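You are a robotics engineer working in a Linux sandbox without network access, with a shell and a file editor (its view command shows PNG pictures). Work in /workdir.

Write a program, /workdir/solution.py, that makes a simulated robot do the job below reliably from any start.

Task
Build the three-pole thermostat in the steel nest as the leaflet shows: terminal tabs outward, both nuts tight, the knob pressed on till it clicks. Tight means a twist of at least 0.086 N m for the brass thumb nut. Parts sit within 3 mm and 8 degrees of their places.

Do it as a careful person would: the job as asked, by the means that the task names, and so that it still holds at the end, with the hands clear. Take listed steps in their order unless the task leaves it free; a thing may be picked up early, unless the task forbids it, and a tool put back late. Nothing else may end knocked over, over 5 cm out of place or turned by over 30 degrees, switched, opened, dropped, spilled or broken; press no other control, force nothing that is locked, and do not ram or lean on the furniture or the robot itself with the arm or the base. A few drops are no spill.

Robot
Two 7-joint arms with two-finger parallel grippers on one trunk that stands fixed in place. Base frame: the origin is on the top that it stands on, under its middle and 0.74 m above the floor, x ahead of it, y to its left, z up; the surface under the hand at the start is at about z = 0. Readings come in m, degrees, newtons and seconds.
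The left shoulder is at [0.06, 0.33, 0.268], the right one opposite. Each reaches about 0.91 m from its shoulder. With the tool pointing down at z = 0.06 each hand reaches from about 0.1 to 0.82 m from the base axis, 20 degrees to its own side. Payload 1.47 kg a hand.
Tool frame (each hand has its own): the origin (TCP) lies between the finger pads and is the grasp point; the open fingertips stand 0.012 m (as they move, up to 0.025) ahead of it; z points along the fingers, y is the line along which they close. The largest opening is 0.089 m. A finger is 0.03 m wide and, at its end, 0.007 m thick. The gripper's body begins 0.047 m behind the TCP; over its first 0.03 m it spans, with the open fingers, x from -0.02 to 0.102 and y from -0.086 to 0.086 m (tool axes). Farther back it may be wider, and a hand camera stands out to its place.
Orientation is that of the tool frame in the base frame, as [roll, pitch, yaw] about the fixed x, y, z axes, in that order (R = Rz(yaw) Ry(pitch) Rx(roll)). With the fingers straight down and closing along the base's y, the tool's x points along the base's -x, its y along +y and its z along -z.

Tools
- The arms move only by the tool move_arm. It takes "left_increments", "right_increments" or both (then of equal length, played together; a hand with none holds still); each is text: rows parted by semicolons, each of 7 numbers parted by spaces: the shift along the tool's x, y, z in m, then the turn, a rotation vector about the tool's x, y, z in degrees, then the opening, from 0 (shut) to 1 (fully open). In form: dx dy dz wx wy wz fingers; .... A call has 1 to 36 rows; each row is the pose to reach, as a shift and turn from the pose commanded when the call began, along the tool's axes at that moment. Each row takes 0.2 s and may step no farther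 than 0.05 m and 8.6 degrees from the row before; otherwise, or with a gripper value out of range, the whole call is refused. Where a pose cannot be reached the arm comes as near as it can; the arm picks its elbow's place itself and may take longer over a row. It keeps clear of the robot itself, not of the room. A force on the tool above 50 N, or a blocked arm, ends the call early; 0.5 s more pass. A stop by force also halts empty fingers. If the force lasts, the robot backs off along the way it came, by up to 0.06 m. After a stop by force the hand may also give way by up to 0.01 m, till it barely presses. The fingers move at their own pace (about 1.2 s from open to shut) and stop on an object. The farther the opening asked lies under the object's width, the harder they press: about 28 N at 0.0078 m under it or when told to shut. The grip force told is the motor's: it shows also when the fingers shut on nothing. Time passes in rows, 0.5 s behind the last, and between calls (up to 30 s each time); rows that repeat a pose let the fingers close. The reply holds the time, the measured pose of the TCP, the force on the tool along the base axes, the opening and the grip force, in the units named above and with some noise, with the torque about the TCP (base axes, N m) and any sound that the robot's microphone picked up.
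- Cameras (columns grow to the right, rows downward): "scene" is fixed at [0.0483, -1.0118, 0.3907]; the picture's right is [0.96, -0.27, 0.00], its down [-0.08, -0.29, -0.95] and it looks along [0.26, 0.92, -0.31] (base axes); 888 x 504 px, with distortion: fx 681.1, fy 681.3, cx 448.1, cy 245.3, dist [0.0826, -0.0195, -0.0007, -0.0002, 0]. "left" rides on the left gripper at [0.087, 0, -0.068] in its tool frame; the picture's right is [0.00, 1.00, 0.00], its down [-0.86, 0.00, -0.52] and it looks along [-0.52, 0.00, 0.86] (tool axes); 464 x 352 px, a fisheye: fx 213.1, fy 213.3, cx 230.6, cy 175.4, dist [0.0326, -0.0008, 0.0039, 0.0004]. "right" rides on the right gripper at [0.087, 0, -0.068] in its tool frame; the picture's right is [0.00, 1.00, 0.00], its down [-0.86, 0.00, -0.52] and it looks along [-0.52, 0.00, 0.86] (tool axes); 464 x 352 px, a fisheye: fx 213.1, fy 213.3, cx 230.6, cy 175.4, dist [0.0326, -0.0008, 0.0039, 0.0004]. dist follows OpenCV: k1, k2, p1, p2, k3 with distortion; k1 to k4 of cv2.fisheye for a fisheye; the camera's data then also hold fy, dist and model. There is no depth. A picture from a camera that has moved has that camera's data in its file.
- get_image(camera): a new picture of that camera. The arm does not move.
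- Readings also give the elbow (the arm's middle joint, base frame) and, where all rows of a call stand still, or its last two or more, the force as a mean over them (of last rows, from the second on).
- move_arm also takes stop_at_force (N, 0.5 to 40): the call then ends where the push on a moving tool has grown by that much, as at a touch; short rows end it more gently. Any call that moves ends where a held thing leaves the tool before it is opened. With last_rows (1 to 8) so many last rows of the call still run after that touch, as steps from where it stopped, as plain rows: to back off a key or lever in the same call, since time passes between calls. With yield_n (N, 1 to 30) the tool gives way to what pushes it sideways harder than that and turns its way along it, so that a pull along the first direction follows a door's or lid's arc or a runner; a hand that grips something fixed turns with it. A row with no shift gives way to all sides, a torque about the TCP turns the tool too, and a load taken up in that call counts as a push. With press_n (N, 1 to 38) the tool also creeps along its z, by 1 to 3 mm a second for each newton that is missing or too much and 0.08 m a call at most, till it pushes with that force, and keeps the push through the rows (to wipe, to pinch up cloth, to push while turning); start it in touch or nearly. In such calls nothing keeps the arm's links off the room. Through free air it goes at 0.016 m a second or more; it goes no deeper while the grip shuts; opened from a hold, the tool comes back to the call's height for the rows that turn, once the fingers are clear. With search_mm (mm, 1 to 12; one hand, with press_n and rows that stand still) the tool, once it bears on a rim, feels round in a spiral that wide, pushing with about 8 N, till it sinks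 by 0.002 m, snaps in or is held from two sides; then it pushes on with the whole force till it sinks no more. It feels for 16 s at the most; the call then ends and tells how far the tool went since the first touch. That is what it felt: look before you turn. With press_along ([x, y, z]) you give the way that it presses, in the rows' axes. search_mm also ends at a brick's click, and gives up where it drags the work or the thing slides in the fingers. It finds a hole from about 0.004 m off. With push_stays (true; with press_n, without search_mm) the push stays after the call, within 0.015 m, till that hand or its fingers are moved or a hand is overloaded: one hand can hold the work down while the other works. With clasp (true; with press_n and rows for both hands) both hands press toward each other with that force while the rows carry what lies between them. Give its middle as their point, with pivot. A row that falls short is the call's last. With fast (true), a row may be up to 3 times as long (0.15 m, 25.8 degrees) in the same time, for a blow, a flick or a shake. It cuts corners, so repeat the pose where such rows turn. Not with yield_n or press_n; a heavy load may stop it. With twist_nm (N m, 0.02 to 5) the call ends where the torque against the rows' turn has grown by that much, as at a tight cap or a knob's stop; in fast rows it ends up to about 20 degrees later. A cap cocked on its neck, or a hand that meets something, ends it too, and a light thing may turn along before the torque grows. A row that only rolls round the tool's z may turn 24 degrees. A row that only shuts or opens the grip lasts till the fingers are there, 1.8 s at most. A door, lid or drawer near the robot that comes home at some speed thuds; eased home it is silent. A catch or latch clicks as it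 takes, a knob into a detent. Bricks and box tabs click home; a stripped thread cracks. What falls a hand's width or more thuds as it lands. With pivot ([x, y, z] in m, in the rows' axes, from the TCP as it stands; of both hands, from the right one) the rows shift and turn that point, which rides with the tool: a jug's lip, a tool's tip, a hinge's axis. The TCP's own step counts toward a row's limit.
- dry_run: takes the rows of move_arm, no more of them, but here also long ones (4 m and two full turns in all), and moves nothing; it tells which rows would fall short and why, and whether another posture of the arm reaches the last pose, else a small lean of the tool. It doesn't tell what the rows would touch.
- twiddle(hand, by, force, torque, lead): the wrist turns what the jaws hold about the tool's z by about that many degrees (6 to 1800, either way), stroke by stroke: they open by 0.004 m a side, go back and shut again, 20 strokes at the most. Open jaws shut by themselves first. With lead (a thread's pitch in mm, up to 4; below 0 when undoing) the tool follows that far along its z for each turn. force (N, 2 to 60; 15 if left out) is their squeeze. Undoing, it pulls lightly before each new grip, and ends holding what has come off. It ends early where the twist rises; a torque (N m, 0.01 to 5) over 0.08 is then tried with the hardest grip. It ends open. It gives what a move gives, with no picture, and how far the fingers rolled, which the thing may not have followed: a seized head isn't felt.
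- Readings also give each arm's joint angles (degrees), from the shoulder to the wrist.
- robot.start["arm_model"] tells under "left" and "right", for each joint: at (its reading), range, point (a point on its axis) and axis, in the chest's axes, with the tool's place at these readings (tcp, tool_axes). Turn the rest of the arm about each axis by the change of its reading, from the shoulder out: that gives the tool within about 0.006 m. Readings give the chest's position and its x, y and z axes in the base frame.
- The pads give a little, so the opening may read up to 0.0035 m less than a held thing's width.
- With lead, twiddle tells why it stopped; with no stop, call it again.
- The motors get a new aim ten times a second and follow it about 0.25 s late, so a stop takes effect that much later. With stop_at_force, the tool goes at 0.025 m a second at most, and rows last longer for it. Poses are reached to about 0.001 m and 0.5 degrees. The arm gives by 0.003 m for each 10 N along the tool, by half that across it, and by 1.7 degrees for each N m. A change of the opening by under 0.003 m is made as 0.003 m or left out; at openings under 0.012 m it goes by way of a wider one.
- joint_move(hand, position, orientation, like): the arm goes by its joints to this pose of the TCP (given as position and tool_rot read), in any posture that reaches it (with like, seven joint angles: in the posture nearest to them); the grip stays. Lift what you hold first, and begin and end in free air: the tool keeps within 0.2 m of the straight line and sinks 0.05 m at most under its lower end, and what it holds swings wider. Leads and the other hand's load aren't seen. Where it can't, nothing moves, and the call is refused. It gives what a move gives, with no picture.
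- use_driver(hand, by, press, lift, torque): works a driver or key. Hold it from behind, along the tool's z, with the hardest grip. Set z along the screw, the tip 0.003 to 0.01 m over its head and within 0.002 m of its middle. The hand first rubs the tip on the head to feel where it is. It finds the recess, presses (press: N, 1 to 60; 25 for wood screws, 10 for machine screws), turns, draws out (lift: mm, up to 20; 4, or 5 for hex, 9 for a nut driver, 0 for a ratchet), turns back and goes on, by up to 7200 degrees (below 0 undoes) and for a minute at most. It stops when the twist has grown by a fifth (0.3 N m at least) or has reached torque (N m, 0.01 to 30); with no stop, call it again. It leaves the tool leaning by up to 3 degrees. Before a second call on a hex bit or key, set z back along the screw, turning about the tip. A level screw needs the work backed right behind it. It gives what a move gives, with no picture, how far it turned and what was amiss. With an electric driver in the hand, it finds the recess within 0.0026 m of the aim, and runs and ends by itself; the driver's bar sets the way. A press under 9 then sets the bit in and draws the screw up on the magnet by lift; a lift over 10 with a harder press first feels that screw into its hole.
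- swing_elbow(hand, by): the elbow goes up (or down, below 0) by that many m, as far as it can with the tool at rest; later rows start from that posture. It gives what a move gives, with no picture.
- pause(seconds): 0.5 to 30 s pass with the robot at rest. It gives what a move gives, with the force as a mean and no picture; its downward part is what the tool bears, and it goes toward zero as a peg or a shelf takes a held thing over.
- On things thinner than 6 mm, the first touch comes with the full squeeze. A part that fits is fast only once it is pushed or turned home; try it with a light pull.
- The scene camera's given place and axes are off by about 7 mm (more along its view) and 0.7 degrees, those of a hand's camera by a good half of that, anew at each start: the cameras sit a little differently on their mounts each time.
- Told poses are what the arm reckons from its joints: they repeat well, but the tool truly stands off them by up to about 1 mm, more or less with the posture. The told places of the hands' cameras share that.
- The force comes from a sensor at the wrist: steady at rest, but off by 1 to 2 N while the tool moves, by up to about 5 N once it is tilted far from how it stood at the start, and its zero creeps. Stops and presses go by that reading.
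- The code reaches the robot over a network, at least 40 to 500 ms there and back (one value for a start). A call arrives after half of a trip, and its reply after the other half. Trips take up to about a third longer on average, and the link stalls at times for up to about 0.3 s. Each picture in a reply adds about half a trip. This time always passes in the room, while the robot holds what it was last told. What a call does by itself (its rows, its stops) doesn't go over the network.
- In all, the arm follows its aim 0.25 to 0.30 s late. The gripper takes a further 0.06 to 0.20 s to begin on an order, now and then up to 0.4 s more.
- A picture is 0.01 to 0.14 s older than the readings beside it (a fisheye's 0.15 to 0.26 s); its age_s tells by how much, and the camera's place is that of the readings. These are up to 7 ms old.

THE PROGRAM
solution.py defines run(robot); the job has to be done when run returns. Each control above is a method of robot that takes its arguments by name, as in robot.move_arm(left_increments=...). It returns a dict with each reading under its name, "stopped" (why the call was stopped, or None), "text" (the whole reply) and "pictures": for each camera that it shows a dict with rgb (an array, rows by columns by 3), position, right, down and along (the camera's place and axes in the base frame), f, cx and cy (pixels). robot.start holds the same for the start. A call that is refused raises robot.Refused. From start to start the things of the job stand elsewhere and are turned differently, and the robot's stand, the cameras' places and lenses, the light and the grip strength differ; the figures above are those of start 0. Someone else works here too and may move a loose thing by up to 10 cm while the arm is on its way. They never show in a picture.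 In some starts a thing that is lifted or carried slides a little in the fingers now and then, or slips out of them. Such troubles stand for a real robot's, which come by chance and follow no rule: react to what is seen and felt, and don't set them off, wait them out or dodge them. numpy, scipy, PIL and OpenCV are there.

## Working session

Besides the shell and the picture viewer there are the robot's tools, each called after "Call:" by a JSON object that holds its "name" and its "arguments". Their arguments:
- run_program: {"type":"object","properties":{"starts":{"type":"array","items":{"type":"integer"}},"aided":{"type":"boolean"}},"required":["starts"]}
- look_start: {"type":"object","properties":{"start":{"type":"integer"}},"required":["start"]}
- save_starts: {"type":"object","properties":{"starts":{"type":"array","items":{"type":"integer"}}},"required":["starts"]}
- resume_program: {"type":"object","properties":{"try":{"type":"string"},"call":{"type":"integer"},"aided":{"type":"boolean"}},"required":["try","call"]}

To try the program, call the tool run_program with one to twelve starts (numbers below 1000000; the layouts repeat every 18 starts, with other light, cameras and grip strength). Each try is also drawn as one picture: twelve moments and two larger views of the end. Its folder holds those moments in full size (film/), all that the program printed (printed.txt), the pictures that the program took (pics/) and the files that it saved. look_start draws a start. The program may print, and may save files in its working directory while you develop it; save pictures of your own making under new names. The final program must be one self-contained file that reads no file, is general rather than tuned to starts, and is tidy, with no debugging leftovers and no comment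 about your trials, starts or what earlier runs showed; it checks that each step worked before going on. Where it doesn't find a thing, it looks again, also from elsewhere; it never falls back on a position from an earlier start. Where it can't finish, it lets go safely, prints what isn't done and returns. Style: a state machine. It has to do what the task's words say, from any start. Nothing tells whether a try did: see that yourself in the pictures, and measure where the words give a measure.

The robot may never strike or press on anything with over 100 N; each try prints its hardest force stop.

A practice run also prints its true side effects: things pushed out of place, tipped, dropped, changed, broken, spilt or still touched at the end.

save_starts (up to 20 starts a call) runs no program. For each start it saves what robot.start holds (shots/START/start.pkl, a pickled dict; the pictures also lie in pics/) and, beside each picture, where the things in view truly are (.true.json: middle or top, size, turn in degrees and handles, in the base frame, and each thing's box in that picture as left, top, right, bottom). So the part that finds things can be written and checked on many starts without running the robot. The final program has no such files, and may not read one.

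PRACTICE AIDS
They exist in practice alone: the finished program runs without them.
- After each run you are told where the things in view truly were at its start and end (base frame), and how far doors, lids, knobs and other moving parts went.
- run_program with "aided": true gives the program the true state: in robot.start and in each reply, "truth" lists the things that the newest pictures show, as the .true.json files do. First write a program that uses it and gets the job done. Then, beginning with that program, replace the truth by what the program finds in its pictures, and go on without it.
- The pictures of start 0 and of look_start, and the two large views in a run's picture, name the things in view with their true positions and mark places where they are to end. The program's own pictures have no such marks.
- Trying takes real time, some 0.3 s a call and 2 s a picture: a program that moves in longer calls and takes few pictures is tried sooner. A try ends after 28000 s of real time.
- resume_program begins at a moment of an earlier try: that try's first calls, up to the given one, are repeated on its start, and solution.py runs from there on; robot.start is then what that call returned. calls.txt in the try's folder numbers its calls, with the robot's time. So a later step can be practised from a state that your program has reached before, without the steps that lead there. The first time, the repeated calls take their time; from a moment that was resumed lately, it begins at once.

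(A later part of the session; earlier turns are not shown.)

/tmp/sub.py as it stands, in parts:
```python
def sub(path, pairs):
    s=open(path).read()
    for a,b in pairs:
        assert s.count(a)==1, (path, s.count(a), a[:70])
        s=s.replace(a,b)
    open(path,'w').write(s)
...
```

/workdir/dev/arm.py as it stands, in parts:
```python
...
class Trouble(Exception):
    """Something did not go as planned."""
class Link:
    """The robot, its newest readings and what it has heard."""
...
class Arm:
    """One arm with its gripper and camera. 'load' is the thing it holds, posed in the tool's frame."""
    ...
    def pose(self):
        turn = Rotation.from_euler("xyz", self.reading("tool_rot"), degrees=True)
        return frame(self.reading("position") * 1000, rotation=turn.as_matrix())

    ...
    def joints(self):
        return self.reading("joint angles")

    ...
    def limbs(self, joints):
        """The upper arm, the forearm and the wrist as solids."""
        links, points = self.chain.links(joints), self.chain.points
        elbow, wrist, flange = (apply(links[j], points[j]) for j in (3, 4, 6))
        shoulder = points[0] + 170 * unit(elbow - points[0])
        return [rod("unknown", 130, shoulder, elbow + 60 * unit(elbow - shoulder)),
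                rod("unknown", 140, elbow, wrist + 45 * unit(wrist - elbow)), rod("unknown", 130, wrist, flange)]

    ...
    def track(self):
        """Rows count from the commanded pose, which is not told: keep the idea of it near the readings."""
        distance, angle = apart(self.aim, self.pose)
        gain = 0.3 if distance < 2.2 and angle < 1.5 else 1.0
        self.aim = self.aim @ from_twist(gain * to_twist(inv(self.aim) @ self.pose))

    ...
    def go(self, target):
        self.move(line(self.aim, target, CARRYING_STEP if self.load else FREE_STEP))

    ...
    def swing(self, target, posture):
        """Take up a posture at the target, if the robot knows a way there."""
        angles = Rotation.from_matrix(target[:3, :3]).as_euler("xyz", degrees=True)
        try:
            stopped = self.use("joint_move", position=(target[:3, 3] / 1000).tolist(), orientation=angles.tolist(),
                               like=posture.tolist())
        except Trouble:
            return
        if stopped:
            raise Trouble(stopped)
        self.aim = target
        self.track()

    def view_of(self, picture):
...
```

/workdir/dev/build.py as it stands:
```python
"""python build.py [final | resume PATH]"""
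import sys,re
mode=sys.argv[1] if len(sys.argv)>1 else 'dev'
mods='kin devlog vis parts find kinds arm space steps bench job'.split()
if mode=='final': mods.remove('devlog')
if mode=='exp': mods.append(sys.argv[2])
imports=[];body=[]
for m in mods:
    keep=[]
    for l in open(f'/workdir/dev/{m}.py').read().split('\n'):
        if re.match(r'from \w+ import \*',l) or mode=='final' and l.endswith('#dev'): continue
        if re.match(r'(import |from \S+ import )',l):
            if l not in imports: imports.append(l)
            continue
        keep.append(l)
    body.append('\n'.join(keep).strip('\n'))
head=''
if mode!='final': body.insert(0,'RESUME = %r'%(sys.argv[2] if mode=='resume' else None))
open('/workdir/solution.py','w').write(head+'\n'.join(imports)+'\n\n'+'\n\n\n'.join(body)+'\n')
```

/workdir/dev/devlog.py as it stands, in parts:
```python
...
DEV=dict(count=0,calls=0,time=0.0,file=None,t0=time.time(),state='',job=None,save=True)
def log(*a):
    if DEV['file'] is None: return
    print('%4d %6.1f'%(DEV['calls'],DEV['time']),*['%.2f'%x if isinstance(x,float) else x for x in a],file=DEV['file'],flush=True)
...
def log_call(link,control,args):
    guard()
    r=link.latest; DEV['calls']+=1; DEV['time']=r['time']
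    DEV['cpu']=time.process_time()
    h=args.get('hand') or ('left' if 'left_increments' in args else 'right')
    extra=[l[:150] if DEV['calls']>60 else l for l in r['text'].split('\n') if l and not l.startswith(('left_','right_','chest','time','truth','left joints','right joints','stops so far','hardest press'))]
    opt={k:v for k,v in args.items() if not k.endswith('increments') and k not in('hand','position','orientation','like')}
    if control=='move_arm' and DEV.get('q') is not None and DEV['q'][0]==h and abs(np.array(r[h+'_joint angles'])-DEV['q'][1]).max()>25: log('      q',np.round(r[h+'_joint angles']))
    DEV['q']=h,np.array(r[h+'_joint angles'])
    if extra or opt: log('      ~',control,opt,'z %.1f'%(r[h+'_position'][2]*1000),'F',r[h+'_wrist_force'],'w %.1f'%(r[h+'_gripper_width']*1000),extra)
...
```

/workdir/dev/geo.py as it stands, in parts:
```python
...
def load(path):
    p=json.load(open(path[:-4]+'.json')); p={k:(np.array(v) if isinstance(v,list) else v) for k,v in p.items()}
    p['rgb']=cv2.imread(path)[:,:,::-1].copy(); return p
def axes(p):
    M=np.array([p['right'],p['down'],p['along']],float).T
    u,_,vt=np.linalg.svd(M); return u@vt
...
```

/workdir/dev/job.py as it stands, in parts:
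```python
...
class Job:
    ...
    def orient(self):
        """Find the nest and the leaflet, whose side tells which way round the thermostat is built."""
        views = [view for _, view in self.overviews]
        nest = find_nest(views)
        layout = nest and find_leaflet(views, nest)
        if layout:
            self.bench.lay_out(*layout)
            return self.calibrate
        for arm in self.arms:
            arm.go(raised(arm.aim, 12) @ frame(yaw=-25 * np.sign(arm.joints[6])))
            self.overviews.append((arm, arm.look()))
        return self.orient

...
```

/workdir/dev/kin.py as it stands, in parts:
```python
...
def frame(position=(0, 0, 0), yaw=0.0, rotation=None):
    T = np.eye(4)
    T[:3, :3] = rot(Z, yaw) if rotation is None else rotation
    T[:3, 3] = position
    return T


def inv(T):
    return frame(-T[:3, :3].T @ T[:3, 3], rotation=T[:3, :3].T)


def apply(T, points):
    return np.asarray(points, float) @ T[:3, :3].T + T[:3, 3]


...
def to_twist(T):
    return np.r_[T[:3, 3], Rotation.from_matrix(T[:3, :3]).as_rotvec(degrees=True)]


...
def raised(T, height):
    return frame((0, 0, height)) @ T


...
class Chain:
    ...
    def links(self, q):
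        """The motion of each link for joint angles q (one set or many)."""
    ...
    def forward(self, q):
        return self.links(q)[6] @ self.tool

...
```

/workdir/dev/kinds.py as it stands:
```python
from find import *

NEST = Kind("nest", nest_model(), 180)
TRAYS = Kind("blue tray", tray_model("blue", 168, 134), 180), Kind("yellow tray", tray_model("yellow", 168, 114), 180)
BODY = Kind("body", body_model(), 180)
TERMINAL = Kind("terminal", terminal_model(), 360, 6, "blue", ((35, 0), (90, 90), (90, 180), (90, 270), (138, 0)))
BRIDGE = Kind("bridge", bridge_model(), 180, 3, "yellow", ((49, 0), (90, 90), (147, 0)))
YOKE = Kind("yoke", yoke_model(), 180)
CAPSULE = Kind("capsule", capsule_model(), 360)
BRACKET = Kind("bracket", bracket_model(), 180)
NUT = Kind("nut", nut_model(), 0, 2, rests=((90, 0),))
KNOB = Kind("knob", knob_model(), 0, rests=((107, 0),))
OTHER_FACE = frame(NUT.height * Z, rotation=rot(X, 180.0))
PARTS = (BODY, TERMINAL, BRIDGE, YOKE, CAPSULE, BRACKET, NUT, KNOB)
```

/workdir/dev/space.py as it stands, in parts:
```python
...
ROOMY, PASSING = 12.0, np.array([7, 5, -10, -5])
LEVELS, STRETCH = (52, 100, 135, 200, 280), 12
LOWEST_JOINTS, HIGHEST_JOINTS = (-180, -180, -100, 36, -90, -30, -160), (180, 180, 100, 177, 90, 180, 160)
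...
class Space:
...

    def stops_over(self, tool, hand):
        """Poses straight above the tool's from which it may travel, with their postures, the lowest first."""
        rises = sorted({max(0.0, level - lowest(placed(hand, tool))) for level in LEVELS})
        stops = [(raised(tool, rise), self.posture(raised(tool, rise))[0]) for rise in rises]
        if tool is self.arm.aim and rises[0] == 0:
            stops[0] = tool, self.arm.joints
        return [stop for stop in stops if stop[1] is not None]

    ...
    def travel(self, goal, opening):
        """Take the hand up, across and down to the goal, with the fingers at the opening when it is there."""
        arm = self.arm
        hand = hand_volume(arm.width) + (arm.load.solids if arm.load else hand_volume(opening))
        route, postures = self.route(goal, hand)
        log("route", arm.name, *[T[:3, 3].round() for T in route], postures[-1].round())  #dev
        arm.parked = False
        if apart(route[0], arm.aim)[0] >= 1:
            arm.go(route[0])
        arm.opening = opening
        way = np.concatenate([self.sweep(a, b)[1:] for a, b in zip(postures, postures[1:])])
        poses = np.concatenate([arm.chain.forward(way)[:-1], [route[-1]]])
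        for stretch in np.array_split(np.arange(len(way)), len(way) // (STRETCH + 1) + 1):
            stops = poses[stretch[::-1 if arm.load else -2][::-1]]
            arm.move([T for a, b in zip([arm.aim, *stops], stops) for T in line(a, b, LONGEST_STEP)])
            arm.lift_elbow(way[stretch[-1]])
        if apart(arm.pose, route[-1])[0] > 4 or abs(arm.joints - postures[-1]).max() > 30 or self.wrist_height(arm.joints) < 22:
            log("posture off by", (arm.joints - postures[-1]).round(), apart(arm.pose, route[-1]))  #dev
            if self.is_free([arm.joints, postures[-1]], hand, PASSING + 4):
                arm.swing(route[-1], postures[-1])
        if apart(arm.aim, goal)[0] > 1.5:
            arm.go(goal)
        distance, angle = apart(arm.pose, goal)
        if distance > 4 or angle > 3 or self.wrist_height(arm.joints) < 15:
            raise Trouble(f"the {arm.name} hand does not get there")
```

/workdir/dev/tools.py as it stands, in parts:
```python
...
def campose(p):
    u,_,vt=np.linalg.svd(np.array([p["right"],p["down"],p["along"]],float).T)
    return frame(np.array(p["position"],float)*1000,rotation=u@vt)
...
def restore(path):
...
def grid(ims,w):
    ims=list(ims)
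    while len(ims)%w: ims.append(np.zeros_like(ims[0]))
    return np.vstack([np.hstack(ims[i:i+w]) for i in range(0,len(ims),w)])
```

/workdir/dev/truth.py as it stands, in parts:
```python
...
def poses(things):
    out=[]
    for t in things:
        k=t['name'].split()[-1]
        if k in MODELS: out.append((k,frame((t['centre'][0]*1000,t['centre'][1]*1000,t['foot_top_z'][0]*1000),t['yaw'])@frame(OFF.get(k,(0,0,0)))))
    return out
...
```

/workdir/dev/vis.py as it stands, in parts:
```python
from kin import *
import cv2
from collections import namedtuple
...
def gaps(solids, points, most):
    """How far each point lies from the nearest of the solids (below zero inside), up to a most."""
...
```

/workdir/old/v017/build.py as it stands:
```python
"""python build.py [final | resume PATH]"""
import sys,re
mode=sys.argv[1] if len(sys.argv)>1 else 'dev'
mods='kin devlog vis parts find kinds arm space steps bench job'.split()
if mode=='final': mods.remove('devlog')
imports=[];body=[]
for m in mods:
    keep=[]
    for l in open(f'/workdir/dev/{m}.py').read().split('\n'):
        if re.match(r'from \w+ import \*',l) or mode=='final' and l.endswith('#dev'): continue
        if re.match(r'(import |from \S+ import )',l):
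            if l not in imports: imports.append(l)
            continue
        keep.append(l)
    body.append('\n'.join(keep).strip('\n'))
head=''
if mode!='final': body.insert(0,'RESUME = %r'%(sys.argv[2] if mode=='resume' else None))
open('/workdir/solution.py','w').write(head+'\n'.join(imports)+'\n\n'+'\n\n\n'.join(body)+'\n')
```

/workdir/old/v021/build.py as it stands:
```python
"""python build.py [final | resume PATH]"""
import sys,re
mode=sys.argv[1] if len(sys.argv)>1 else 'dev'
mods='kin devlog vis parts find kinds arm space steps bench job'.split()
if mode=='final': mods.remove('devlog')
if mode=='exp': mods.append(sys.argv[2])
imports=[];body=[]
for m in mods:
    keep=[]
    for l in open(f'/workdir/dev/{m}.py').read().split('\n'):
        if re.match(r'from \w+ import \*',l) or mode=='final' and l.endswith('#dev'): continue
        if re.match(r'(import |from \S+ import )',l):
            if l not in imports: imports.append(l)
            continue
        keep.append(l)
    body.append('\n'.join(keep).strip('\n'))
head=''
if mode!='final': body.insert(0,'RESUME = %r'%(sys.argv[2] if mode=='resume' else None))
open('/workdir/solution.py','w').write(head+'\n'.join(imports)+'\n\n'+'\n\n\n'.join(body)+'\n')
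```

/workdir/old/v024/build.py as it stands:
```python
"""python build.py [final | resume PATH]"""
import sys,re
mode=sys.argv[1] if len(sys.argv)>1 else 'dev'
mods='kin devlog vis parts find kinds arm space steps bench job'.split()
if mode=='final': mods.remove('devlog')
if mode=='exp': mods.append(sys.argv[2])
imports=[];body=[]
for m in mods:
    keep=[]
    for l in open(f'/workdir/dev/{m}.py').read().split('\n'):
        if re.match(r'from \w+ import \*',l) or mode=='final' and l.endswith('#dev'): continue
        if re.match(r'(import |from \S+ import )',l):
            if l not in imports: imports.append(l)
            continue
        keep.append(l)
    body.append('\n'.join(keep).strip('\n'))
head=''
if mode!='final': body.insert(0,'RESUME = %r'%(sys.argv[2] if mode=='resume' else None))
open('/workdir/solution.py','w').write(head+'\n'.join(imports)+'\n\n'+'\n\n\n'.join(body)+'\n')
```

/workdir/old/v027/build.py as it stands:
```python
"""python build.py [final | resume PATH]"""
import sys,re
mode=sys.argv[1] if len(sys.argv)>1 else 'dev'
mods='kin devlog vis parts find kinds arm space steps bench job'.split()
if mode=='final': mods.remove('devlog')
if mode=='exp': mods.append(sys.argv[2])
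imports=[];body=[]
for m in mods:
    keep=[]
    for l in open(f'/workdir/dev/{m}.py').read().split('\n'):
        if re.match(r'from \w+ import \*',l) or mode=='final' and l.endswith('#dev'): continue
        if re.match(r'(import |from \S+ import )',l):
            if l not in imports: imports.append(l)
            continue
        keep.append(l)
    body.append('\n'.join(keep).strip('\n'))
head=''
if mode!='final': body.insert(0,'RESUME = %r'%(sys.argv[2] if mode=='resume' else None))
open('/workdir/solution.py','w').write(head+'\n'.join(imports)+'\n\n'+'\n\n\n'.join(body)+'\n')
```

```bash
cd /workdir/dev; PYTHONPATH=/tmp python - <<'E'
from sub import *
sub('job.py',[('''            arm.go(raised(arm.aim, 12) @ frame(yaw=-25 * np.sign(arm.joints[6])))
''','''            turn = 30 * np.sign(-arm.rest[6])
            arm.swing(arm.aim @ frame(yaw=turn), arm.joints + (0, 0, 0, 0, 0, 0, turn))
''')])
sub('arm.py',[('''        """Take up a posture at the target, if the robot knows a way there."""''','''        """Go by the joints to a posture at the target; tells whether the robot knew a way there."""'''),
('''        except Trouble:
            return
        if stopped:
            raise Trouble(stopped)
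        self.aim = target
        self.track()
''','''        except Trouble as t:  #dev
            log("swing refused", t)  #dev
            return False  #dev
        except Trouble:
            return False
        if stopped:
            raise Trouble(stopped)
        self.aim = target
        self.track()
        return True
''')])
sub('space.py',[('''        for stretch in np.array_split(np.arange(len(way)), len(way) // (STRETCH + 1) + 1):
            stops = poses[stretch[::-1 if arm.load else -2][::-1]]
''','''        for stretch in np.array_split(np.arange(len(way)), len(way) // (STRETCH + 1) + 1):
            if self.is_tight(way[stretch]) and arm.swing(poses[stretch[-1]], way[stretch[-1]]):
                continue
            stops = poses[stretch[::-1 if arm.load else -2][::-1]]
'''),
('''    def stops_over(self, tool, hand):
''','''    def is_tight(self, postures):
        """Whether the furniture comes so near to the limbs that the elbow must not be left to the arm."""
        return any(gaps(self.arm.limbs(joints)[:2], self.obstacles[1][0], ELBOW_PLAY).min() < ELBOW_PLAY for joints in postures)

    def stops_over(self, tool, hand):
'''),
('LEVELS, STRETCH = (52, 100, 135, 200, 280), 12','LEVELS, STRETCH, ELBOW_PLAY = (52, 100, 135, 200, 280), 12, 55.0')])
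sub('devlog.py',[('''    DEV['q']=h,np''','''    b=DEV['job'].bench if DEV['job'] else None
    if b:
        a=b.arms[h=='right']; g=gaps(a.limbs(a.joints)[:2],b.furniture_cloud,50).min()
        if g<8: log('      near %.0f'%g,control,h,a.joints.round())
        if control=='joint_move' and abs(a.joints-args['like']).max()>8: log('      jm off',(a.joints-args['like']).round())
        DEV['jm']=DEV.get('jm',0)+(control=='joint_move')
    DEV['q']=h,np'''),('from kin import *','from kin import *\nfrom vis import *')])
E
sed -n 60,130p vis.py | grep -n "def gaps" -A22
cat > xstart.py <<'E'
from job import *
_find_leaflet = find_leaflet
def find_leaflet(views, nest):
    return _find_leaflet(views, nest) if len(views) > DEV["views"] else None
class Short(Job):
    def go_on(self):
        super().go_on()
        if len(self.todo) < 15: self.todo = []
        return self.choose
def run(robot):
    DEV["file"] = open("log.txt", "w"); DEV["views"] = 8 * (round(robot.start["left_position"][0], 3) == 0.369)
    job = Short(robot); DEV["job"] = job
    job.run(job.orient)
    print("joint moves", DEV["jm"])
E
for n in 5 3 0 13 9; do OMP_NUM_THREADS=1 python fake.py $n 2>&1 | tail -1 | cut -c1-200; done
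```

```text
17:def gaps(solids, points, most):
18-    """How far each point lies from the nearest of the solids (below zero inside), up to a most."""
19-    result = np.full(len(points), float(most))
20-    for solid in solids:
21-        R, h = solid.pose[:3, :3], solid.half
22-        offsets = points - solid.pose[:3, 3]
23-        near = np.flatnonzero(np.all(abs(offsets) < abs(R) @ h + most, axis=1))
24-        q = abs(offsets[near] @ R)
25-        q = q - h if solid.shape == "box" else np.stack([np.hypot(q[:, 0], q[:, 1]) - h[0], q[:, 2] - h[2]], -1)
26-        result[near] = np.minimum(result[near], np.linalg.norm(np.maximum(q, 0), axis=1) + np.minimum(q.max(1), 0))
27-    return result
28-
29-
30-def normals_of(solid, points):
31-    """The outward normals at points of the solid's surface."""
32-    q = apply(inv(solid.pose), points) / solid.half
33-    if solid.shape == "box":
34-        local = np.sign(q) * (abs(q) > 0.9999)
35-    else:
36-        local = np.where(abs(q[:, 2:]) > 0.9999, q * Z, q * (1, 1, 0))
37-    return unit(local) @ solid.pose[:3, :3].T
38-
39-
5 t588 cpu56 sw20 swL32*shift(135,-133) swL24 teL39 teL28 teL38 teL29 teL37 teL26 brL27 brL45 brL43 yoL15 caL26 brR41*shift(455,-137) brR14 nuR7 nuR25*shift(455,-97) nuR9 knR1
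3 t561 cpu95 sw27 swR56*shift(433,-189) swR8 teR47 teR30 teR42 teR27 teR44 teR25 brR17 brR29 brR29 yoR18 caR21 brR19 nuR9 nuR92*shift(274,51) nuR17 knL44*shift(233,-68) knL3
0 t565 cpu47 sw19 swR57*shift(91,130) swR21 teR40 teR36 teR40 teL26 teL42 teL36 brL14 brL25 brL25 yoR55*shift(291,49) yoR14 caR18 brR17 nuR12 nuR19 knR5
13 t544 cpu28 sw16 swL9 teL58 teL44 teL49 teR39 teR49 teR46 brR25 brR40 brL29 yoL21 caL20 brR16 nuR7 nuR42 knR3
9 t596 cpu47 sw15 swL21 teL53 teL43 teR47 teR44 teR55 teR47 brR22 brL28 brL28 yoL9 caL27 brL17 nuR7 nuL82*shift(257,-81) nuL12 knL2
```

```bash
cd /workdir/dev; python build.py exp xstart
```

```text
(no output)
```

Call:
{"name": "run_program", "arguments": {"starts": [149,2021,2075,2001,2055,2127]}}

```text
start 149: the program ran to its end; ended at 39 s after 23 calls; force stops 0; side effects: none; picture: runs/038_start149/film.png
truly, at the start (base frame, m): ceramic switch body middle [0.157, -0.187, 0.036], turned 30.0 degrees; brass terminal middle [0.267, -0.093, 0.013], turned 1.0 degrees; brass terminal middle [0.311, -0.089, 0.013], turned 6.0 degrees; brass terminal middle [0.356, -0.085, 0.013], turned 11.0 degrees; brass terminal middle [0.263, -0.047, 0.013], turned 1.0 degrees; brass terminal middle [0.307, -0.043, 0.013], turned 6.0 degrees; brass terminal middle [0.351, -0.039, 0.013], turned 11.0 degrees; contact bridge middle [0.249, 0.144, 0.02], turned 30.0 degrees; contact bridge middle [0.288, 0.165, 0.02], turned 26.0 degrees; contact bridge middle [0.327, 0.185, 0.02], turned 22.0 degrees; pusher yoke middle [0.455, 0.124, 0.005], turned 65.0 degrees; sensor capsule middle [0.54, -0.114, 0.008], turned -56.0 degrees; spindle bracket middle [0.79, 0.02, 0.016], turned 52.0 degrees; brass thumb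 nut middle [0.79, -0.087, 0.005], turned -128.0 degrees; brass thumb nut middle [0.599, 0.034, 0.005], turned -89.0 degrees; dial knob middle [0.697, -0.135, 0.01], turned -13.0 degrees
truly, at the end (base frame, m): ceramic switch body middle [0.157, -0.187, 0.036], turned 30.0 degrees; brass terminal middle [0.267, -0.093, 0.013], turned 1.0 degrees; brass terminal middle [0.311, -0.089, 0.013], turned 6.0 degrees; brass terminal middle [0.356, -0.085, 0.013], turned 11.0 degrees; brass terminal middle [0.263, -0.047, 0.013], turned 1.0 degrees; brass terminal middle [0.307, -0.043, 0.013], turned 6.0 degrees; brass terminal middle [0.351, -0.039, 0.013], turned 11.0 degrees; contact bridge middle [0.249, 0.144, 0.02], turned 30.0 degrees; contact bridge middle [0.288, 0.165, 0.02], turned 26.0 degrees; contact bridge middle [0.327, 0.185, 0.02], turned 22.0 degrees; pusher yoke middle [0.455, 0.124, 0.005], turned 65.0 degrees; sensor capsule middle [0.54, -0.114, 0.008], turned -56.0 degrees; spindle bracket middle [0.79, 0.02, 0.016], turned 52.0 degrees; brass thumb nut middle [0.79, -0.087, 0.005], turned -128.0 degrees; brass thumb nut middle [0.599, 0.034, 0.005], turned -89.0 degrees; dial knob middle [0.697, -0.135, 0.01], turned -13.0 degrees
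orient: stopped (left hand): the arm was blocked; the commanded pose is now the measured one
orient: stopped (left hand): the arm was blocked (upper arm on something outside); the commanded pose is now the measured one
orient: stopped (left hand): the arm was blocked (upper arm on something outside); the commanded pose is now the measured one
orient: stopped (left hand): the arm was blocked (upper arm on something outside); the commanded pose is now the measured one
Not done: switch body, terminal 1, terminal 2, terminal 3, terminal 4, terminal 5, terminal 6, bridge 1, bridge 2, bridge 3, yoke, capsule, bracket, nut 1, nut 2, knob
joint moves 6

start 2021: the program ran to its end; ended at 234 s after 114 calls; force stops 0; side effects: none; picture: runs/038_start2021/film.png
truly, at the start (base frame, m): ceramic switch body middle [0.157, -0.187, 0.036], turned 30.0 degrees; brass terminal middle [0.267, -0.093, 0.013], turned 1.0 degrees; brass terminal middle [0.311, -0.089, 0.013], turned 6.0 degrees; brass terminal middle [0.356, -0.085, 0.013], turned 11.0 degrees; brass terminal middle [0.263, -0.047, 0.013], turned 1.0 degrees; brass terminal middle [0.307, -0.043, 0.013], turned 6.0 degrees; brass terminal middle [0.351, -0.039, 0.013], turned 11.0 degrees; contact bridge middle [0.249, 0.144, 0.02], turned 30.0 degrees; contact bridge middle [0.288, 0.165, 0.02], turned 26.0 degrees; contact bridge middle [0.327, 0.185, 0.02], turned 22.0 degrees; pusher yoke middle [0.455, 0.124, 0.005], turned 65.0 degrees; sensor capsule middle [0.54, -0.114, 0.008], turned -56.0 degrees; spindle bracket middle [0.79, 0.02, 0.016], turned 52.0 degrees; brass thumb nut middle [0.79, -0.087, 0.005], turned -128.0 degrees; brass thumb nut middle [0.599, 0.034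, 0.005], turned -89.0 degrees; dial knob middle [0.697, -0.135, 0.01], turned -13.0 degrees
truly, at the end (base frame, m): ceramic switch body middle [0.5, 0.03, 0.048], turned 0.0 degrees; brass terminal middle [0.267, -0.093, 0.013], turned 1.0 degrees; brass terminal middle [0.311, -0.089, 0.013], turned 6.0 degrees; brass terminal middle [0.356, -0.085, 0.013], turned 11.0 degrees; brass terminal middle [0.263, -0.047, 0.013], turned 1.0 degrees; brass terminal middle [0.481, 0.054, 0.029], turned 180.0 degrees; brass terminal middle [0.351, -0.039, 0.013], turned 11.0 degrees; contact bridge middle [0.249, 0.144, 0.02], turned 30.0 degrees; contact bridge middle [0.288, 0.165, 0.02], turned 26.0 degrees; contact bridge middle [0.327, 0.185, 0.02], turned 22.0 degrees; pusher yoke middle [0.455, 0.124, 0.005], turned 65.0 degrees; sensor capsule middle [0.54, -0.114, 0.008], turned -56.0 degrees; spindle bracket middle [0.79, 0.02, 0.016], turned 52.0 degrees; brass thumb nut middle [0.79, -0.087, 0.005], turned -128.0 degrees; brass thumb nut middle [0.599, 0.034, 0.005], turned -89.0 degrees; dial knob middle [0.697, -0.135, 0.01], turned -13.0 degrees
The thermostat is built.
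joint moves 8

start 2075: the program ran to its end; ended at 277 s after 114 calls; force stops 0; side effects: none; picture: runs/038_start2075/film.png
truly, at the start (base frame, m): ceramic switch body middle [0.157, -0.187, 0.036], turned 30.0 degrees; brass terminal middle [0.267, -0.093, 0.013], turned 1.0 degrees; brass terminal middle [0.311, -0.089, 0.013], turned 6.0 degrees; brass terminal middle [0.356, -0.085, 0.013], turned 11.0 degrees; brass terminal middle [0.263, -0.047, 0.013], turned 1.0 degrees; brass terminal middle [0.307, -0.043, 0.013], turned 6.0 degrees; brass terminal middle [0.351, -0.039, 0.013], turned 11.0 degrees; contact bridge middle [0.249, 0.144, 0.02], turned 30.0 degrees; contact bridge middle [0.288, 0.165, 0.02], turned 26.0 degrees; contact bridge middle [0.327, 0.185, 0.02], turned 22.0 degrees; pusher yoke middle [0.455, 0.124, 0.005], turned 65.0 degrees; sensor capsule middle [0.54, -0.114, 0.008], turned -56.0 degrees; spindle bracket middle [0.79, 0.02, 0.016], turned 52.0 degrees; brass thumb nut middle [0.79, -0.087, 0.005], turned -128.0 degrees; brass thumb nut middle [0.599, 0.034, 0.005], turned -89.0 degrees; dial knob middle [0.697, -0.135, 0.01], turned -13.0 degrees
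truly, at the end (base frame, m): ceramic switch body middle [0.5, 0.03, 0.048], turned 0.0 degrees; brass terminal middle [0.267, -0.093, 0.013], turned 1.0 degrees; brass terminal middle [0.311, -0.089, 0.013], turned 6.0 degrees; brass terminal middle [0.481, 0.054, 0.029], turned -180.0 degrees; brass terminal middle [0.263, -0.047, 0.013], turned 1.0 degrees; brass terminal middle [0.307, -0.043, 0.013], turned 6.0 degrees; brass terminal middle [0.351, -0.039, 0.013], turned 11.0 degrees; contact bridge middle [0.249, 0.144, 0.02], turned 30.0 degrees; contact bridge middle [0.288, 0.165, 0.02], turned 26.0 degrees; contact bridge middle [0.327, 0.185, 0.02], turned 22.0 degrees; pusher yoke middle [0.455, 0.124, 0.005], turned 65.0 degrees; sensor capsule middle [0.54, -0.114, 0.008], turned -56.0 degrees; spindle bracket middle [0.79, 0.02, 0.016], turned 52.0 degrees; brass thumb nut middle [0.79, -0.087, 0.005], turned -128.0 degrees; brass thumb nut middle [0.599, 0.034, 0.005], turned -89.0 degrees; dial knob middle [0.697, -0.135, 0.01], turned -13.0 degrees
The thermostat is built.
joint moves 4

start 2001: the program ran to its end; ended at 331 s after 158 calls; force stops 0; side effects: none; picture: runs/038_start2001/film.png
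truly, at the start (base frame, m): ceramic switch body middle [0.839, -0.09, 0.036], turned 129.0 degrees; brass terminal middle [0.643, 0.054, 0.013], turned 166.0 degrees; brass terminal middle [0.6, 0.061, 0.013], turned 171.0 degrees; brass terminal middle [0.556, 0.069, 0.013], turned 176.0 degrees; brass terminal middle [0.635, 0.008, 0.013], turned 166.0 degrees; brass terminal middle [0.592, 0.016, 0.013], turned 171.0 degrees; brass terminal middle [0.548, 0.024, 0.013], turned 176.0 degrees; contact bridge middle [0.598, -0.128, 0.02], turned -147.0 degrees; contact bridge middle [0.56, -0.15, 0.02], turned -151.0 degrees; contact bridge middle [0.522, -0.172, 0.02], turned -155.0 degrees; pusher yoke middle [0.323, 0.164, 0.005], turned -68.0 degrees; sensor capsule middle [0.262, -0.113, 0.008], turned 92.0 degrees; spindle bracket middle [0.245, 0.0, 0.016], turned 6.0 degrees; brass thumb nut middle [0.135, 0.068, 0.005], turned 117.0 degrees; brass thumb nut middle [0.078, -0.217, 0.005], turned -53.0 degrees; dial knob middle [0.158, 0.237, 0.01], turned -149.0 degrees
truly, at the end (base frame, m): ceramic switch body middle [0.4, -0.03, 0.048], turned 180.0 degrees; brass terminal middle [0.643, 0.054, 0.013], turned 166.0 degrees; brass terminal middle [0.6, 0.061, 0.013], turned 171.0 degrees; brass terminal middle [0.419, -0.054, 0.029], turned 0.0 degrees; brass terminal middle [0.635, 0.008, 0.013], turned 166.0 degrees; brass terminal middle [0.592, 0.016, 0.013], turned 171.0 degrees; brass terminal middle [0.548, 0.024, 0.013], turned 176.0 degrees; contact bridge middle [0.598, -0.128, 0.02], turned -147.0 degrees; contact bridge middle [0.56, -0.15, 0.02], turned -151.0 degrees; contact bridge middle [0.522, -0.172, 0.02], turned -155.0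 degrees; pusher yoke middle [0.323, 0.164, 0.005], turned -68.0 degrees; sensor capsule middle [0.262, -0.113, 0.008], turned 92.0 degrees; spindle bracket middle [0.245, 0.0, 0.016], turned 6.0 degrees; brass thumb nut middle [0.135, 0.068, 0.005], turned 117.0 degrees; brass thumb nut middle [0.078, -0.217, 0.005], turned -53.0 degrees; dial knob middle [0.158, 0.237, 0.01], turned -149.0 degrees
The thermostat is built.
joint moves 20

start 2055: the program ran to its end; ended at 255 s after 125 calls; force stops 0; side effects: none; picture: runs/038_start2055/film.png
truly, at the start (base frame, m): ceramic switch body middle [0.839, -0.09, 0.036], turned 129.0 degrees; brass terminal middle [0.643, 0.054, 0.013], turned 166.0 degrees; brass terminal middle [0.6, 0.061, 0.013], turned 171.0 degrees; brass terminal middle [0.556, 0.069, 0.013], turned 176.0 degrees; brass terminal middle [0.635, 0.008, 0.013], turned 166.0 degrees; brass terminal middle [0.592, 0.016, 0.013], turned 171.0 degrees; brass terminal middle [0.548, 0.024, 0.013], turned 176.0 degrees; contact bridge middle [0.598, -0.128, 0.02], turned -147.0 degrees; contact bridge middle [0.56, -0.15, 0.02], turned -151.0 degrees; contact bridge middle [0.522, -0.172, 0.02], turned -155.0 degrees; pusher yoke middle [0.323, 0.164, 0.005], turned -68.0 degrees; sensor capsule middle [0.262, -0.113, 0.008], turned 92.0 degrees; spindle bracket middle [0.245, 0.0, 0.016], turned 6.0 degrees; brass thumb nut middle [0.135, 0.068, 0.005], turned 117.0 degrees; brass thumb nut middle [0.078, -0.217, 0.005], turned -53.0 degrees; dial knob middle [0.158, 0.237, 0.01], turned -149.0 degrees
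truly, at the end (base frame, m): ceramic switch body middle [0.4, -0.03, 0.048], turned -180.0 degrees; brass terminal middle [0.643, 0.054, 0.013], turned 166.0 degrees; brass terminal middle [0.6, 0.061, 0.013], turned 171.0 degrees; brass terminal middle [0.418, -0.054, 0.029], turned 0.0 degrees; brass terminal middle [0.635, 0.008, 0.013], turned 166.0 degrees; brass terminal middle [0.592, 0.016, 0.013], turned 171.0 degrees; brass terminal middle [0.548, 0.024, 0.013], turned 176.0 degrees; contact bridge middle [0.598, -0.128, 0.02], turned -147.0 degrees; contact bridge middle [0.56, -0.15, 0.02], turned -151.0 degrees; contact bridge middle [0.522, -0.172, 0.02], turned -155.0 degrees; pusher yoke middle [0.323, 0.164, 0.005], turned -68.0 degrees; sensor capsule middle [0.262, -0.113, 0.008], turned 92.0 degrees; spindle bracket middle [0.245, 0.0, 0.016], turned 6.0 degrees; brass thumb nut middle [0.135, 0.068, 0.005], turned 117.0 degrees; brass thumb nut middle [0.078, -0.217, 0.005], turned -53.0 degrees; dial knob middle [0.158, 0.237, 0.01], turned -149.0 degrees
The thermostat is built.
joint moves 7

start 2127: the program ran to its end; ended at 255 s after 115 calls; force stops 0; side effects: none; picture: runs/038_start2127/film.png
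truly, at the start (base frame, m): ceramic switch body middle [0.839, -0.09, 0.036], turned 129.0 degrees; brass terminal middle [0.643, 0.054, 0.013], turned 166.0 degrees; brass terminal middle [0.6, 0.061, 0.013], turned 171.0 degrees; brass terminal middle [0.556, 0.069, 0.013], turned 176.0 degrees; brass terminal middle [0.635, 0.008, 0.013], turned 166.0 degrees; brass terminal middle [0.592, 0.016, 0.013], turned 171.0 degrees; brass terminal middle [0.548, 0.024, 0.013], turned 176.0 degrees; contact bridge middle [0.598, -0.128, 0.02], turned -147.0 degrees; contact bridge middle [0.56, -0.15, 0.02], turned -151.0 degrees; contact bridge middle [0.522, -0.172, 0.02], turned -155.0 degrees; pusher yoke middle [0.323, 0.164, 0.005], turned -68.0 degrees; sensor capsule middle [0.262, -0.113, 0.008], turned 92.0 degrees; spindle bracket middle [0.245, 0.0, 0.016], turned 6.0 degrees; brass thumb nut middle [0.135, 0.068, 0.005], turned 117.0 degrees; brass thumb nut middle [0.078, -0.217, 0.005], turned -53.0 degrees; dial knob middle [0.158, 0.237, 0.01], turned -149.0 degrees
truly, at the end (base frame, m): ceramic switch body middle [0.4, -0.03, 0.048], turned -180.0 degrees; brass terminal middle [0.643, 0.054, 0.013], turned 166.0 degrees; brass terminal middle [0.6, 0.061, 0.013], turned 171.0 degrees; brass terminal middle [0.419, -0.054, 0.029], turned 0.0 degrees; brass terminal middle [0.635, 0.008, 0.013], turned 166.0 degrees; brass terminal middle [0.592, 0.016, 0.013], turned 171.0 degrees; brass terminal middle [0.548, 0.024, 0.013], turned 176.0 degrees; contact bridge middle [0.598, -0.128, 0.02], turned -147.0 degrees; contact bridge middle [0.56, -0.15, 0.02], turned -151.0 degrees; contact bridge middle [0.522, -0.172, 0.02], turned -155.0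 degrees; pusher yoke middle [0.323, 0.164, 0.005], turned -68.0 degrees; sensor capsule middle [0.262, -0.113, 0.008], turned 92.0 degrees; spindle bracket middle [0.245, 0.0, 0.016], turned 6.0 degrees; brass thumb nut middle [0.135, 0.068, 0.005], turned 117.0 degrees; brass thumb nut middle [0.078, -0.217, 0.005], turned -53.0 degrees; dial knob middle [0.158, 0.237, 0.01], turned -149.0 degrees
The thermostat is built.
joint moves 6
```

```bash
cd /workdir; cut -c1-230 runs/038_start149/log.txt | grep -v "picture" | head -14; for r in runs/038_start2*; do echo $r; grep "near\|jm off\|refused\|leant\|TROUBLE" $r/log.txt | cut -c1-150; done
```

```text
   0    0.0 == orient switch body
   1    2.3       jm off [  9.  -2.  -7.  -0.  -4.   1. -57.]
   4    4.4 == orient switch body
   5    7.9       jm off [ 15.  -8.  -8.  -1.  -9.   4. -33.]
   5    7.9       ~ joint_move {} z 346.9 F [-0.5, -0.4, -0.4] w 88.8 ['the left upper arm leant on something, up to 38 N', 'stopped (left hand): the arm was blocked; the commanded pose is now the measured one']
   5    7.9 TROUBLE stopped (left hand): the arm was blocked; the commanded pose is now the measured one
   5    7.9 == recover switch body
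   6    9.4       ~ move_arm {} z 347.0 F [-0.4, -0.3, -0.5] w 88.8 ['the left upper arm leant on something, up to 12 N']
   7   10.9       ~ move_arm {} z 356.5 F [0.0, 0.3, -0.3] w 88.8 ['the left upper arm leant on something, up to 7 N']
   8   12.3 == orient switch body
   9   15.0       jm off [  1.  -0.  -0.  -0.  -1.   0. -30.]
   9   15.0       ~ joint_move {} z 356.7 F [-0.2, -0.1, -0.2] w 88.8 ['the left upper arm leant on something, up to 16 N', 'stopped (left hand): the arm was blocked (upper arm on something outside); the commanded pose is now the 
   9   15.0 TROUBLE stopped (left hand): the arm was blocked (upper arm on something outside); the commanded pose is now the measured one
   9   15.0 == recover switch body
runs/038_start2001
   6   17.8       jm off [ 10.   0. -10.  -0.  -0.  -0.   0.]
  66  137.9       ~ joint_move {} z 257.6 F [0.1, 0.0, 0.1] w 89.0 ['the right forearm leant on something, up to 22 N']
  68  141.9       ~ joint_move {} z 327.9 F [-0.1, -0.1, 0.0] w 89.0 ['the right forearm leant on something, up to 21 N']
runs/038_start2021
  20   44.7       near -9 move_arm left [ 30. -43. -21. 139. -14.  83.  16.]
  57  123.1       jm off [-9.  0.  9. -0. -1.  0.  1.]
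  86  182.9       jm off [-11.  -0.  11.   0.  -1.  -0.   0.]
 113  232.8       near -16 move_arm left [ 32. -44. -23. 139. -16.  83.  17.]
runs/038_start2055
runs/038_start2075
  20   51.5       near -3 move_arm left [ 30. -43. -21. 139. -14.  83.  16.]
runs/038_start2127
```

```bash
cd /workdir; awk '$1>=55 && $1<=72' runs/038_start2001/log.txt | cut -c1-200 | grep -v "^ *[0-9]* *[0-9.]* [a-z]*(" ; cd dev; python - <<'E'
from tools import *
from bench import *
class R: start=pickle.load(open('/workdir/shots/0/start.pkl','rb'))
for h in('left','right'):
    a=Arm(Link(R),h); print(to_twist(inv(a.chain.forward(a.joints))@a.chain.forward(a.joints+(0,0,0,0,0,0,10))),a.chain.limits[6])
E
```

```text
  56  112.9       picture 014_search wall 129 cpu 27
  56  112.9 suspects []
  56  112.9 == choose switch body
  56  112.9 == search switch body
  56  112.9 search [523.53 253.38   8.  ] 250 True
  56  112.9 route right [ 561. -267.  258.] [ 340. -330.  300.] [  0. -40.  -0. 139.  -0.  80.   0.]
  58  119.7 route left [240. 544. 300.] [524. 253. 258.] [  9.   1.   0. 113.   0.  68.  58.]
  62  126.8       picture 015_search wall 145 cpu 29
  62  126.8 suspects []
  62  126.8 == choose switch body
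  62  126.8 == search switch body
  62  126.8 search [ 240.75 -305.23    8.  ] 250 True
  62  126.8 route left [524. 253. 258.] [240. 544. 300.] [-50. -40.   0. 139.   0.  80.   0.]
  65  136.5 route right [ 340. -330.  300.] [ 241. -305.  258.] [  8. -64.  -0. 157.  -0.  87.  12.]
  66  137.9       ~ joint_move {} z 257.6 F [0.1, 0.0, 0.1] w 89.0 ['the right forearm leant on something, up to 22 N']
  67  137.9       picture 016_search wall 156 cpu 32
  67  137.9 suspects []
  67  137.9 == choose switch body
  67  137.9 == search switch body
  67  137.9 search [ 640.95 -267.21    8.  ] 250 True
  67  137.9 route right [ 241. -305.  258.] [ 641. -267.  258.] [ 7. 22. -1. 84.  0. 75.  3.]
  68  141.9       ~ joint_move {} z 327.9 F [-0.1, -0.1, 0.0] w 89.0 ['the right forearm leant on something, up to 21 N']
  70  145.7       q [ 7. 22. -1. 84.  0. 75.  3.]
  71  145.7       picture 017_search wall 164 cpu 34
  71  145.7 suspects []
  71  145.7 == choose switch body
  71  145.7 == search switch body
  71  145.7 search [163.34 215.16   8.  ] 250 True
  71  145.7 route right [ 641. -267.  258.] [ 340. -330.  300.] [  0. -40.  -0. 139.  -0.  80.   0.]
  72  150.8       q [  6.  -9.  -2. 111.  -0.  78.   2.]
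[ -0.     0.01  -0.     0.    -0.   -10.  ] [-175.  175.]
[-0.01 -0.   -0.    0.   -0.   10.  ] [-175.  175.]
```

View /workdir/shots/2001/pics/000_scene.png

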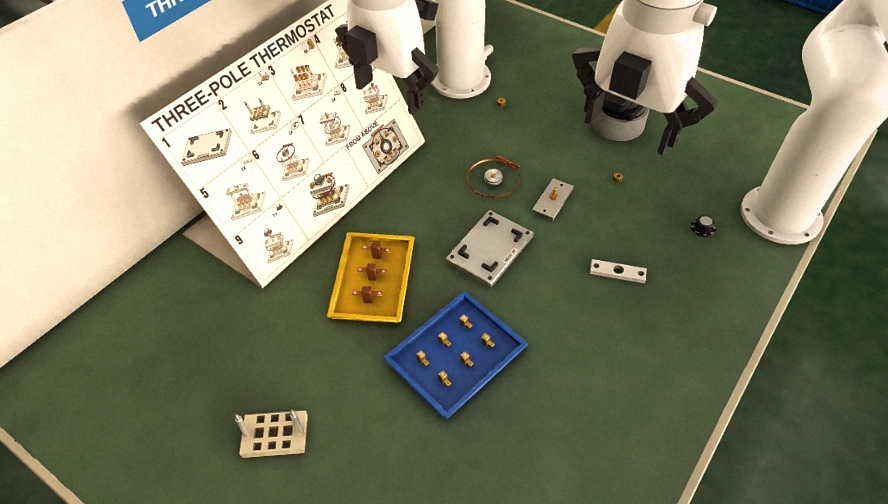

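```bash
cd /workdir; awk '$1>=74 && $1<=84 || $1>=140 && $1<=146' runs/029_start129/log.txt | grep "route\| q \|leant\|posture" | cut -c1-170; cd dev; python - <<'E'
from tools import *
ims=[cv2.imread(f'/workdir/shots/{n}/pics/000_scene.png') for n in (0,5,9,14,2,13)]
cv2.imwrite('/tmp/a.png',cv2.resize(grid(ims,2),None,fx=.8,fy=.8,interpolation=cv2.INTER_AREA))
E
```

```text
  74  174.7 route right [563.  63.  87.] [412. -50. 135.] [  30.    4.    9.  129.   -1.   47. -141.]
  76  181.9       q [-30.  51.  83. 112. -54.  70. -56.]
  77  183.0       ~ move_arm {} z 134.2 F [0.2, -0.1, -0.5] w 10.1 ['the right forearm leant on something, up to 19 N', 'stopped in row 3 (right hand): the arm was blocke
  78  184.3       ~ move_arm {} z 134.0 F [0.3, -0.3, -0.4] w 10.1 ['the right forearm leant on something, up to 5 N']
  79  185.6       ~ move_arm {} z 134.0 F [0.5, -0.3, -0.4] w 10.1 ['the right forearm leant on something, up to 5 N']
  79  185.6 route right [453. -16. 135.] [412. -50. 135.] [  30.    4.    9.  129.   -1.   47. -141.]
  80  186.8       ~ move_arm {} z 137.7 F [0.3, -0.3, -0.4] w 10.1 ['the right forearm leant on something, up to 47 N', 'stopped in row 3 (right hand): the arm was blocke
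  81  188.1       ~ move_arm {} z 137.6 F [0.3, 0.0, -0.3] w 10.1 ['the right forearm leant on something, up to 7 N']
  82  189.4       ~ move_arm {} z 137.7 F [0.2, 0.2, -0.3] w 10.1 ['the right forearm leant on something, up to 7 N']
  82  189.4 route right [448. -14. 170.] [241.  90.  87.] [ 68.  10.  -1. 130.   0.  40.  75.]
  83  191.4       ~ move_arm {} z 169.8 F [0.3, 0.1, -0.4] w 10.1 ['the right forearm leant on something, up to 7 N']
  84  196.5       q [  3.  23.  64. 128. -29.  45.  89.]
 142  306.6 route right [584.  12.  88.] [388. -49. 136.] [ -23.    0.   63.  133.   -0.   47. -139.]
 144  313.2       q [-31.  47.  81. 109. -42.  63. -30.]
 144  313.2       ~ move_arm {} z 160.1 F [0.9, -1.0, -0.2] w 10.1 ['the right forearm leant on something, up to 54 N', 'stopped in row 19 (right hand): the arm was block
 146  315.8 route right [477.   3. 160.] [388. -49. 136.] [ -23.    0.   63.  133.   -0.   47. -139.]
```

View /tmp/a.png

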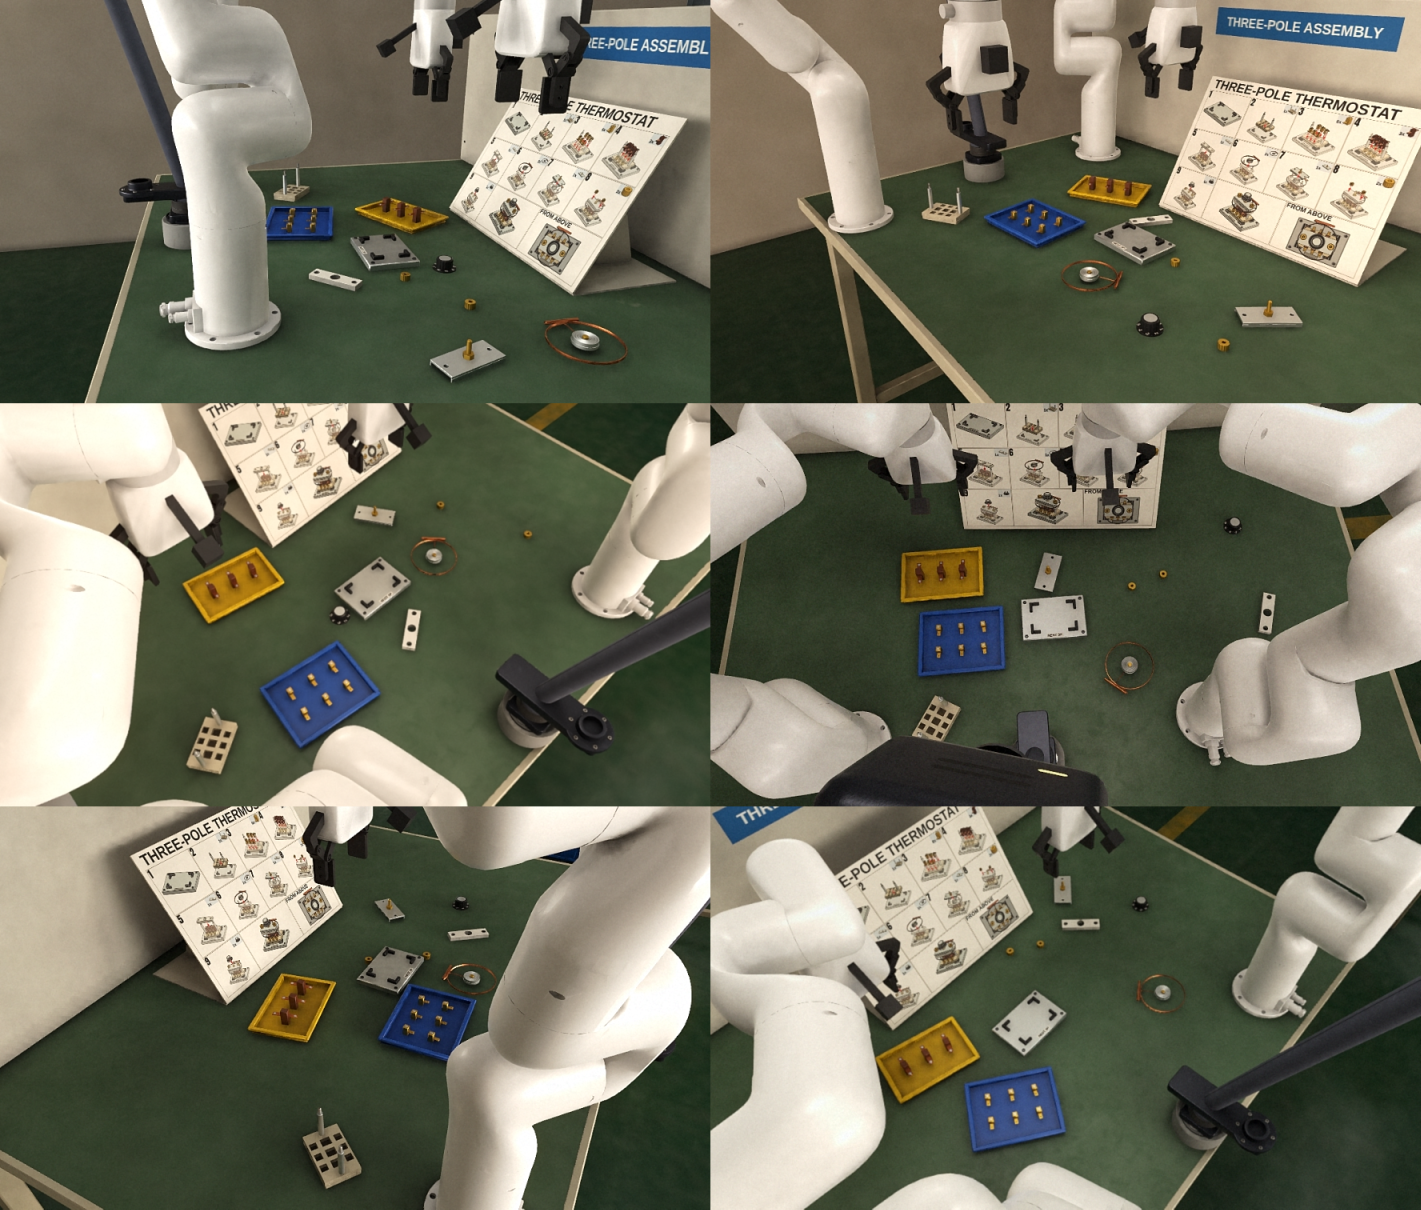

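```bash
cd /workdir/dev; python - <<'E'
from tools import *
from bench import *
FURN=pickle.load(open('furn.pkl','rb'))
class R: start=pickle.load(open('/workdir/shots/2001/start.pkl','rb'))
a=Arm(Link(R),'right'); print(a.chain.axes.T, a.chain.points.T.round()); l=Arm(Link(R),'left'); print(l.chain.axes.T)
for q in ([8,-64,0,157,0,87,12],[-30,51,83,112,-54,70,-56],[-31,47,81,109,-42,63,-30]):
    L=a.chain.links(np.array(q,float)); e,w=apply(L[3],a.chain.points[3]),apply(L[4],a.chain.points[4]); print(e.round(),w.round(),L[3][:3,:3]@a.chain.axes[3])
v=restore(sorted(glob.glob('/workdir/runs/038_start2001/016*.pkl'))[0]); print(v.assembly[0].pose[:3,3],[ (s.pose[:3,3].round(),s.half) for s in v.furniture[-1:]])
# pictures in which the other arm's elbow is in view
import glob
best=[]
for n in range(18):
    s=pickle.load(open(f'/workdir/shots/{n}/start.pkl','rb')); p=s['pictures']['scene']; T=campose(p)
    for h in('left','right'):
        c=apply(inv(T),np.array(s[h+'_elbow'])*1000); u=c[:2]/c[2]*p['f']+(p['cx'],p['cy'])
        if c[2]>0 and -30<u[0]<920 and -30<u[1]<530: print(n,h,u.round(),c[2].round())
E
```

```text
[[ 0.  0. -0.  0.  0.  0. -0.]
 [ 0.  1. -0.  1.  0.  1.  0.]
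 [ 1. -0.  1. -0.  1. -0.  1.]] [[  60.   60.   60.  112.   35.   35.  -41.]
 [-330. -330. -330. -330. -330. -330. -330.]
 [ 268.  268.  561.  561.  904.  904. 1001.]]
[[ 0. -0.  0.  0.  0.  0.  0.]
 [ 0.  1. -0.  1. -0.  1.  0.]
 [-1. -0. -1. -0. -1.  0. -1.]]
[-178. -364.  444.] [ 165. -315.  503.] [-0.14  0.99  0.  ]
[ 287. -401.  448.] [444. -94. 379.] [-0.48  0.42  0.77]
[ 275. -399.  462.] [ 461. -108.  396.] [-0.5   0.48  0.72]
[400.33 -30.37   0.01] [(array([ 400., -464.,  220.]), array([700. ,   7.5, 220. ]))]
4 right [ 52. 460.] 400.0
7 left [705. -23.] 350.0
11 left [ 87. 479.] 512.0
11 right [873. 221.] 539.0
12 left [893. -11.] 287.0
14 right [835. 213.] 571.0
17 left [893.  88.] 302.0
```

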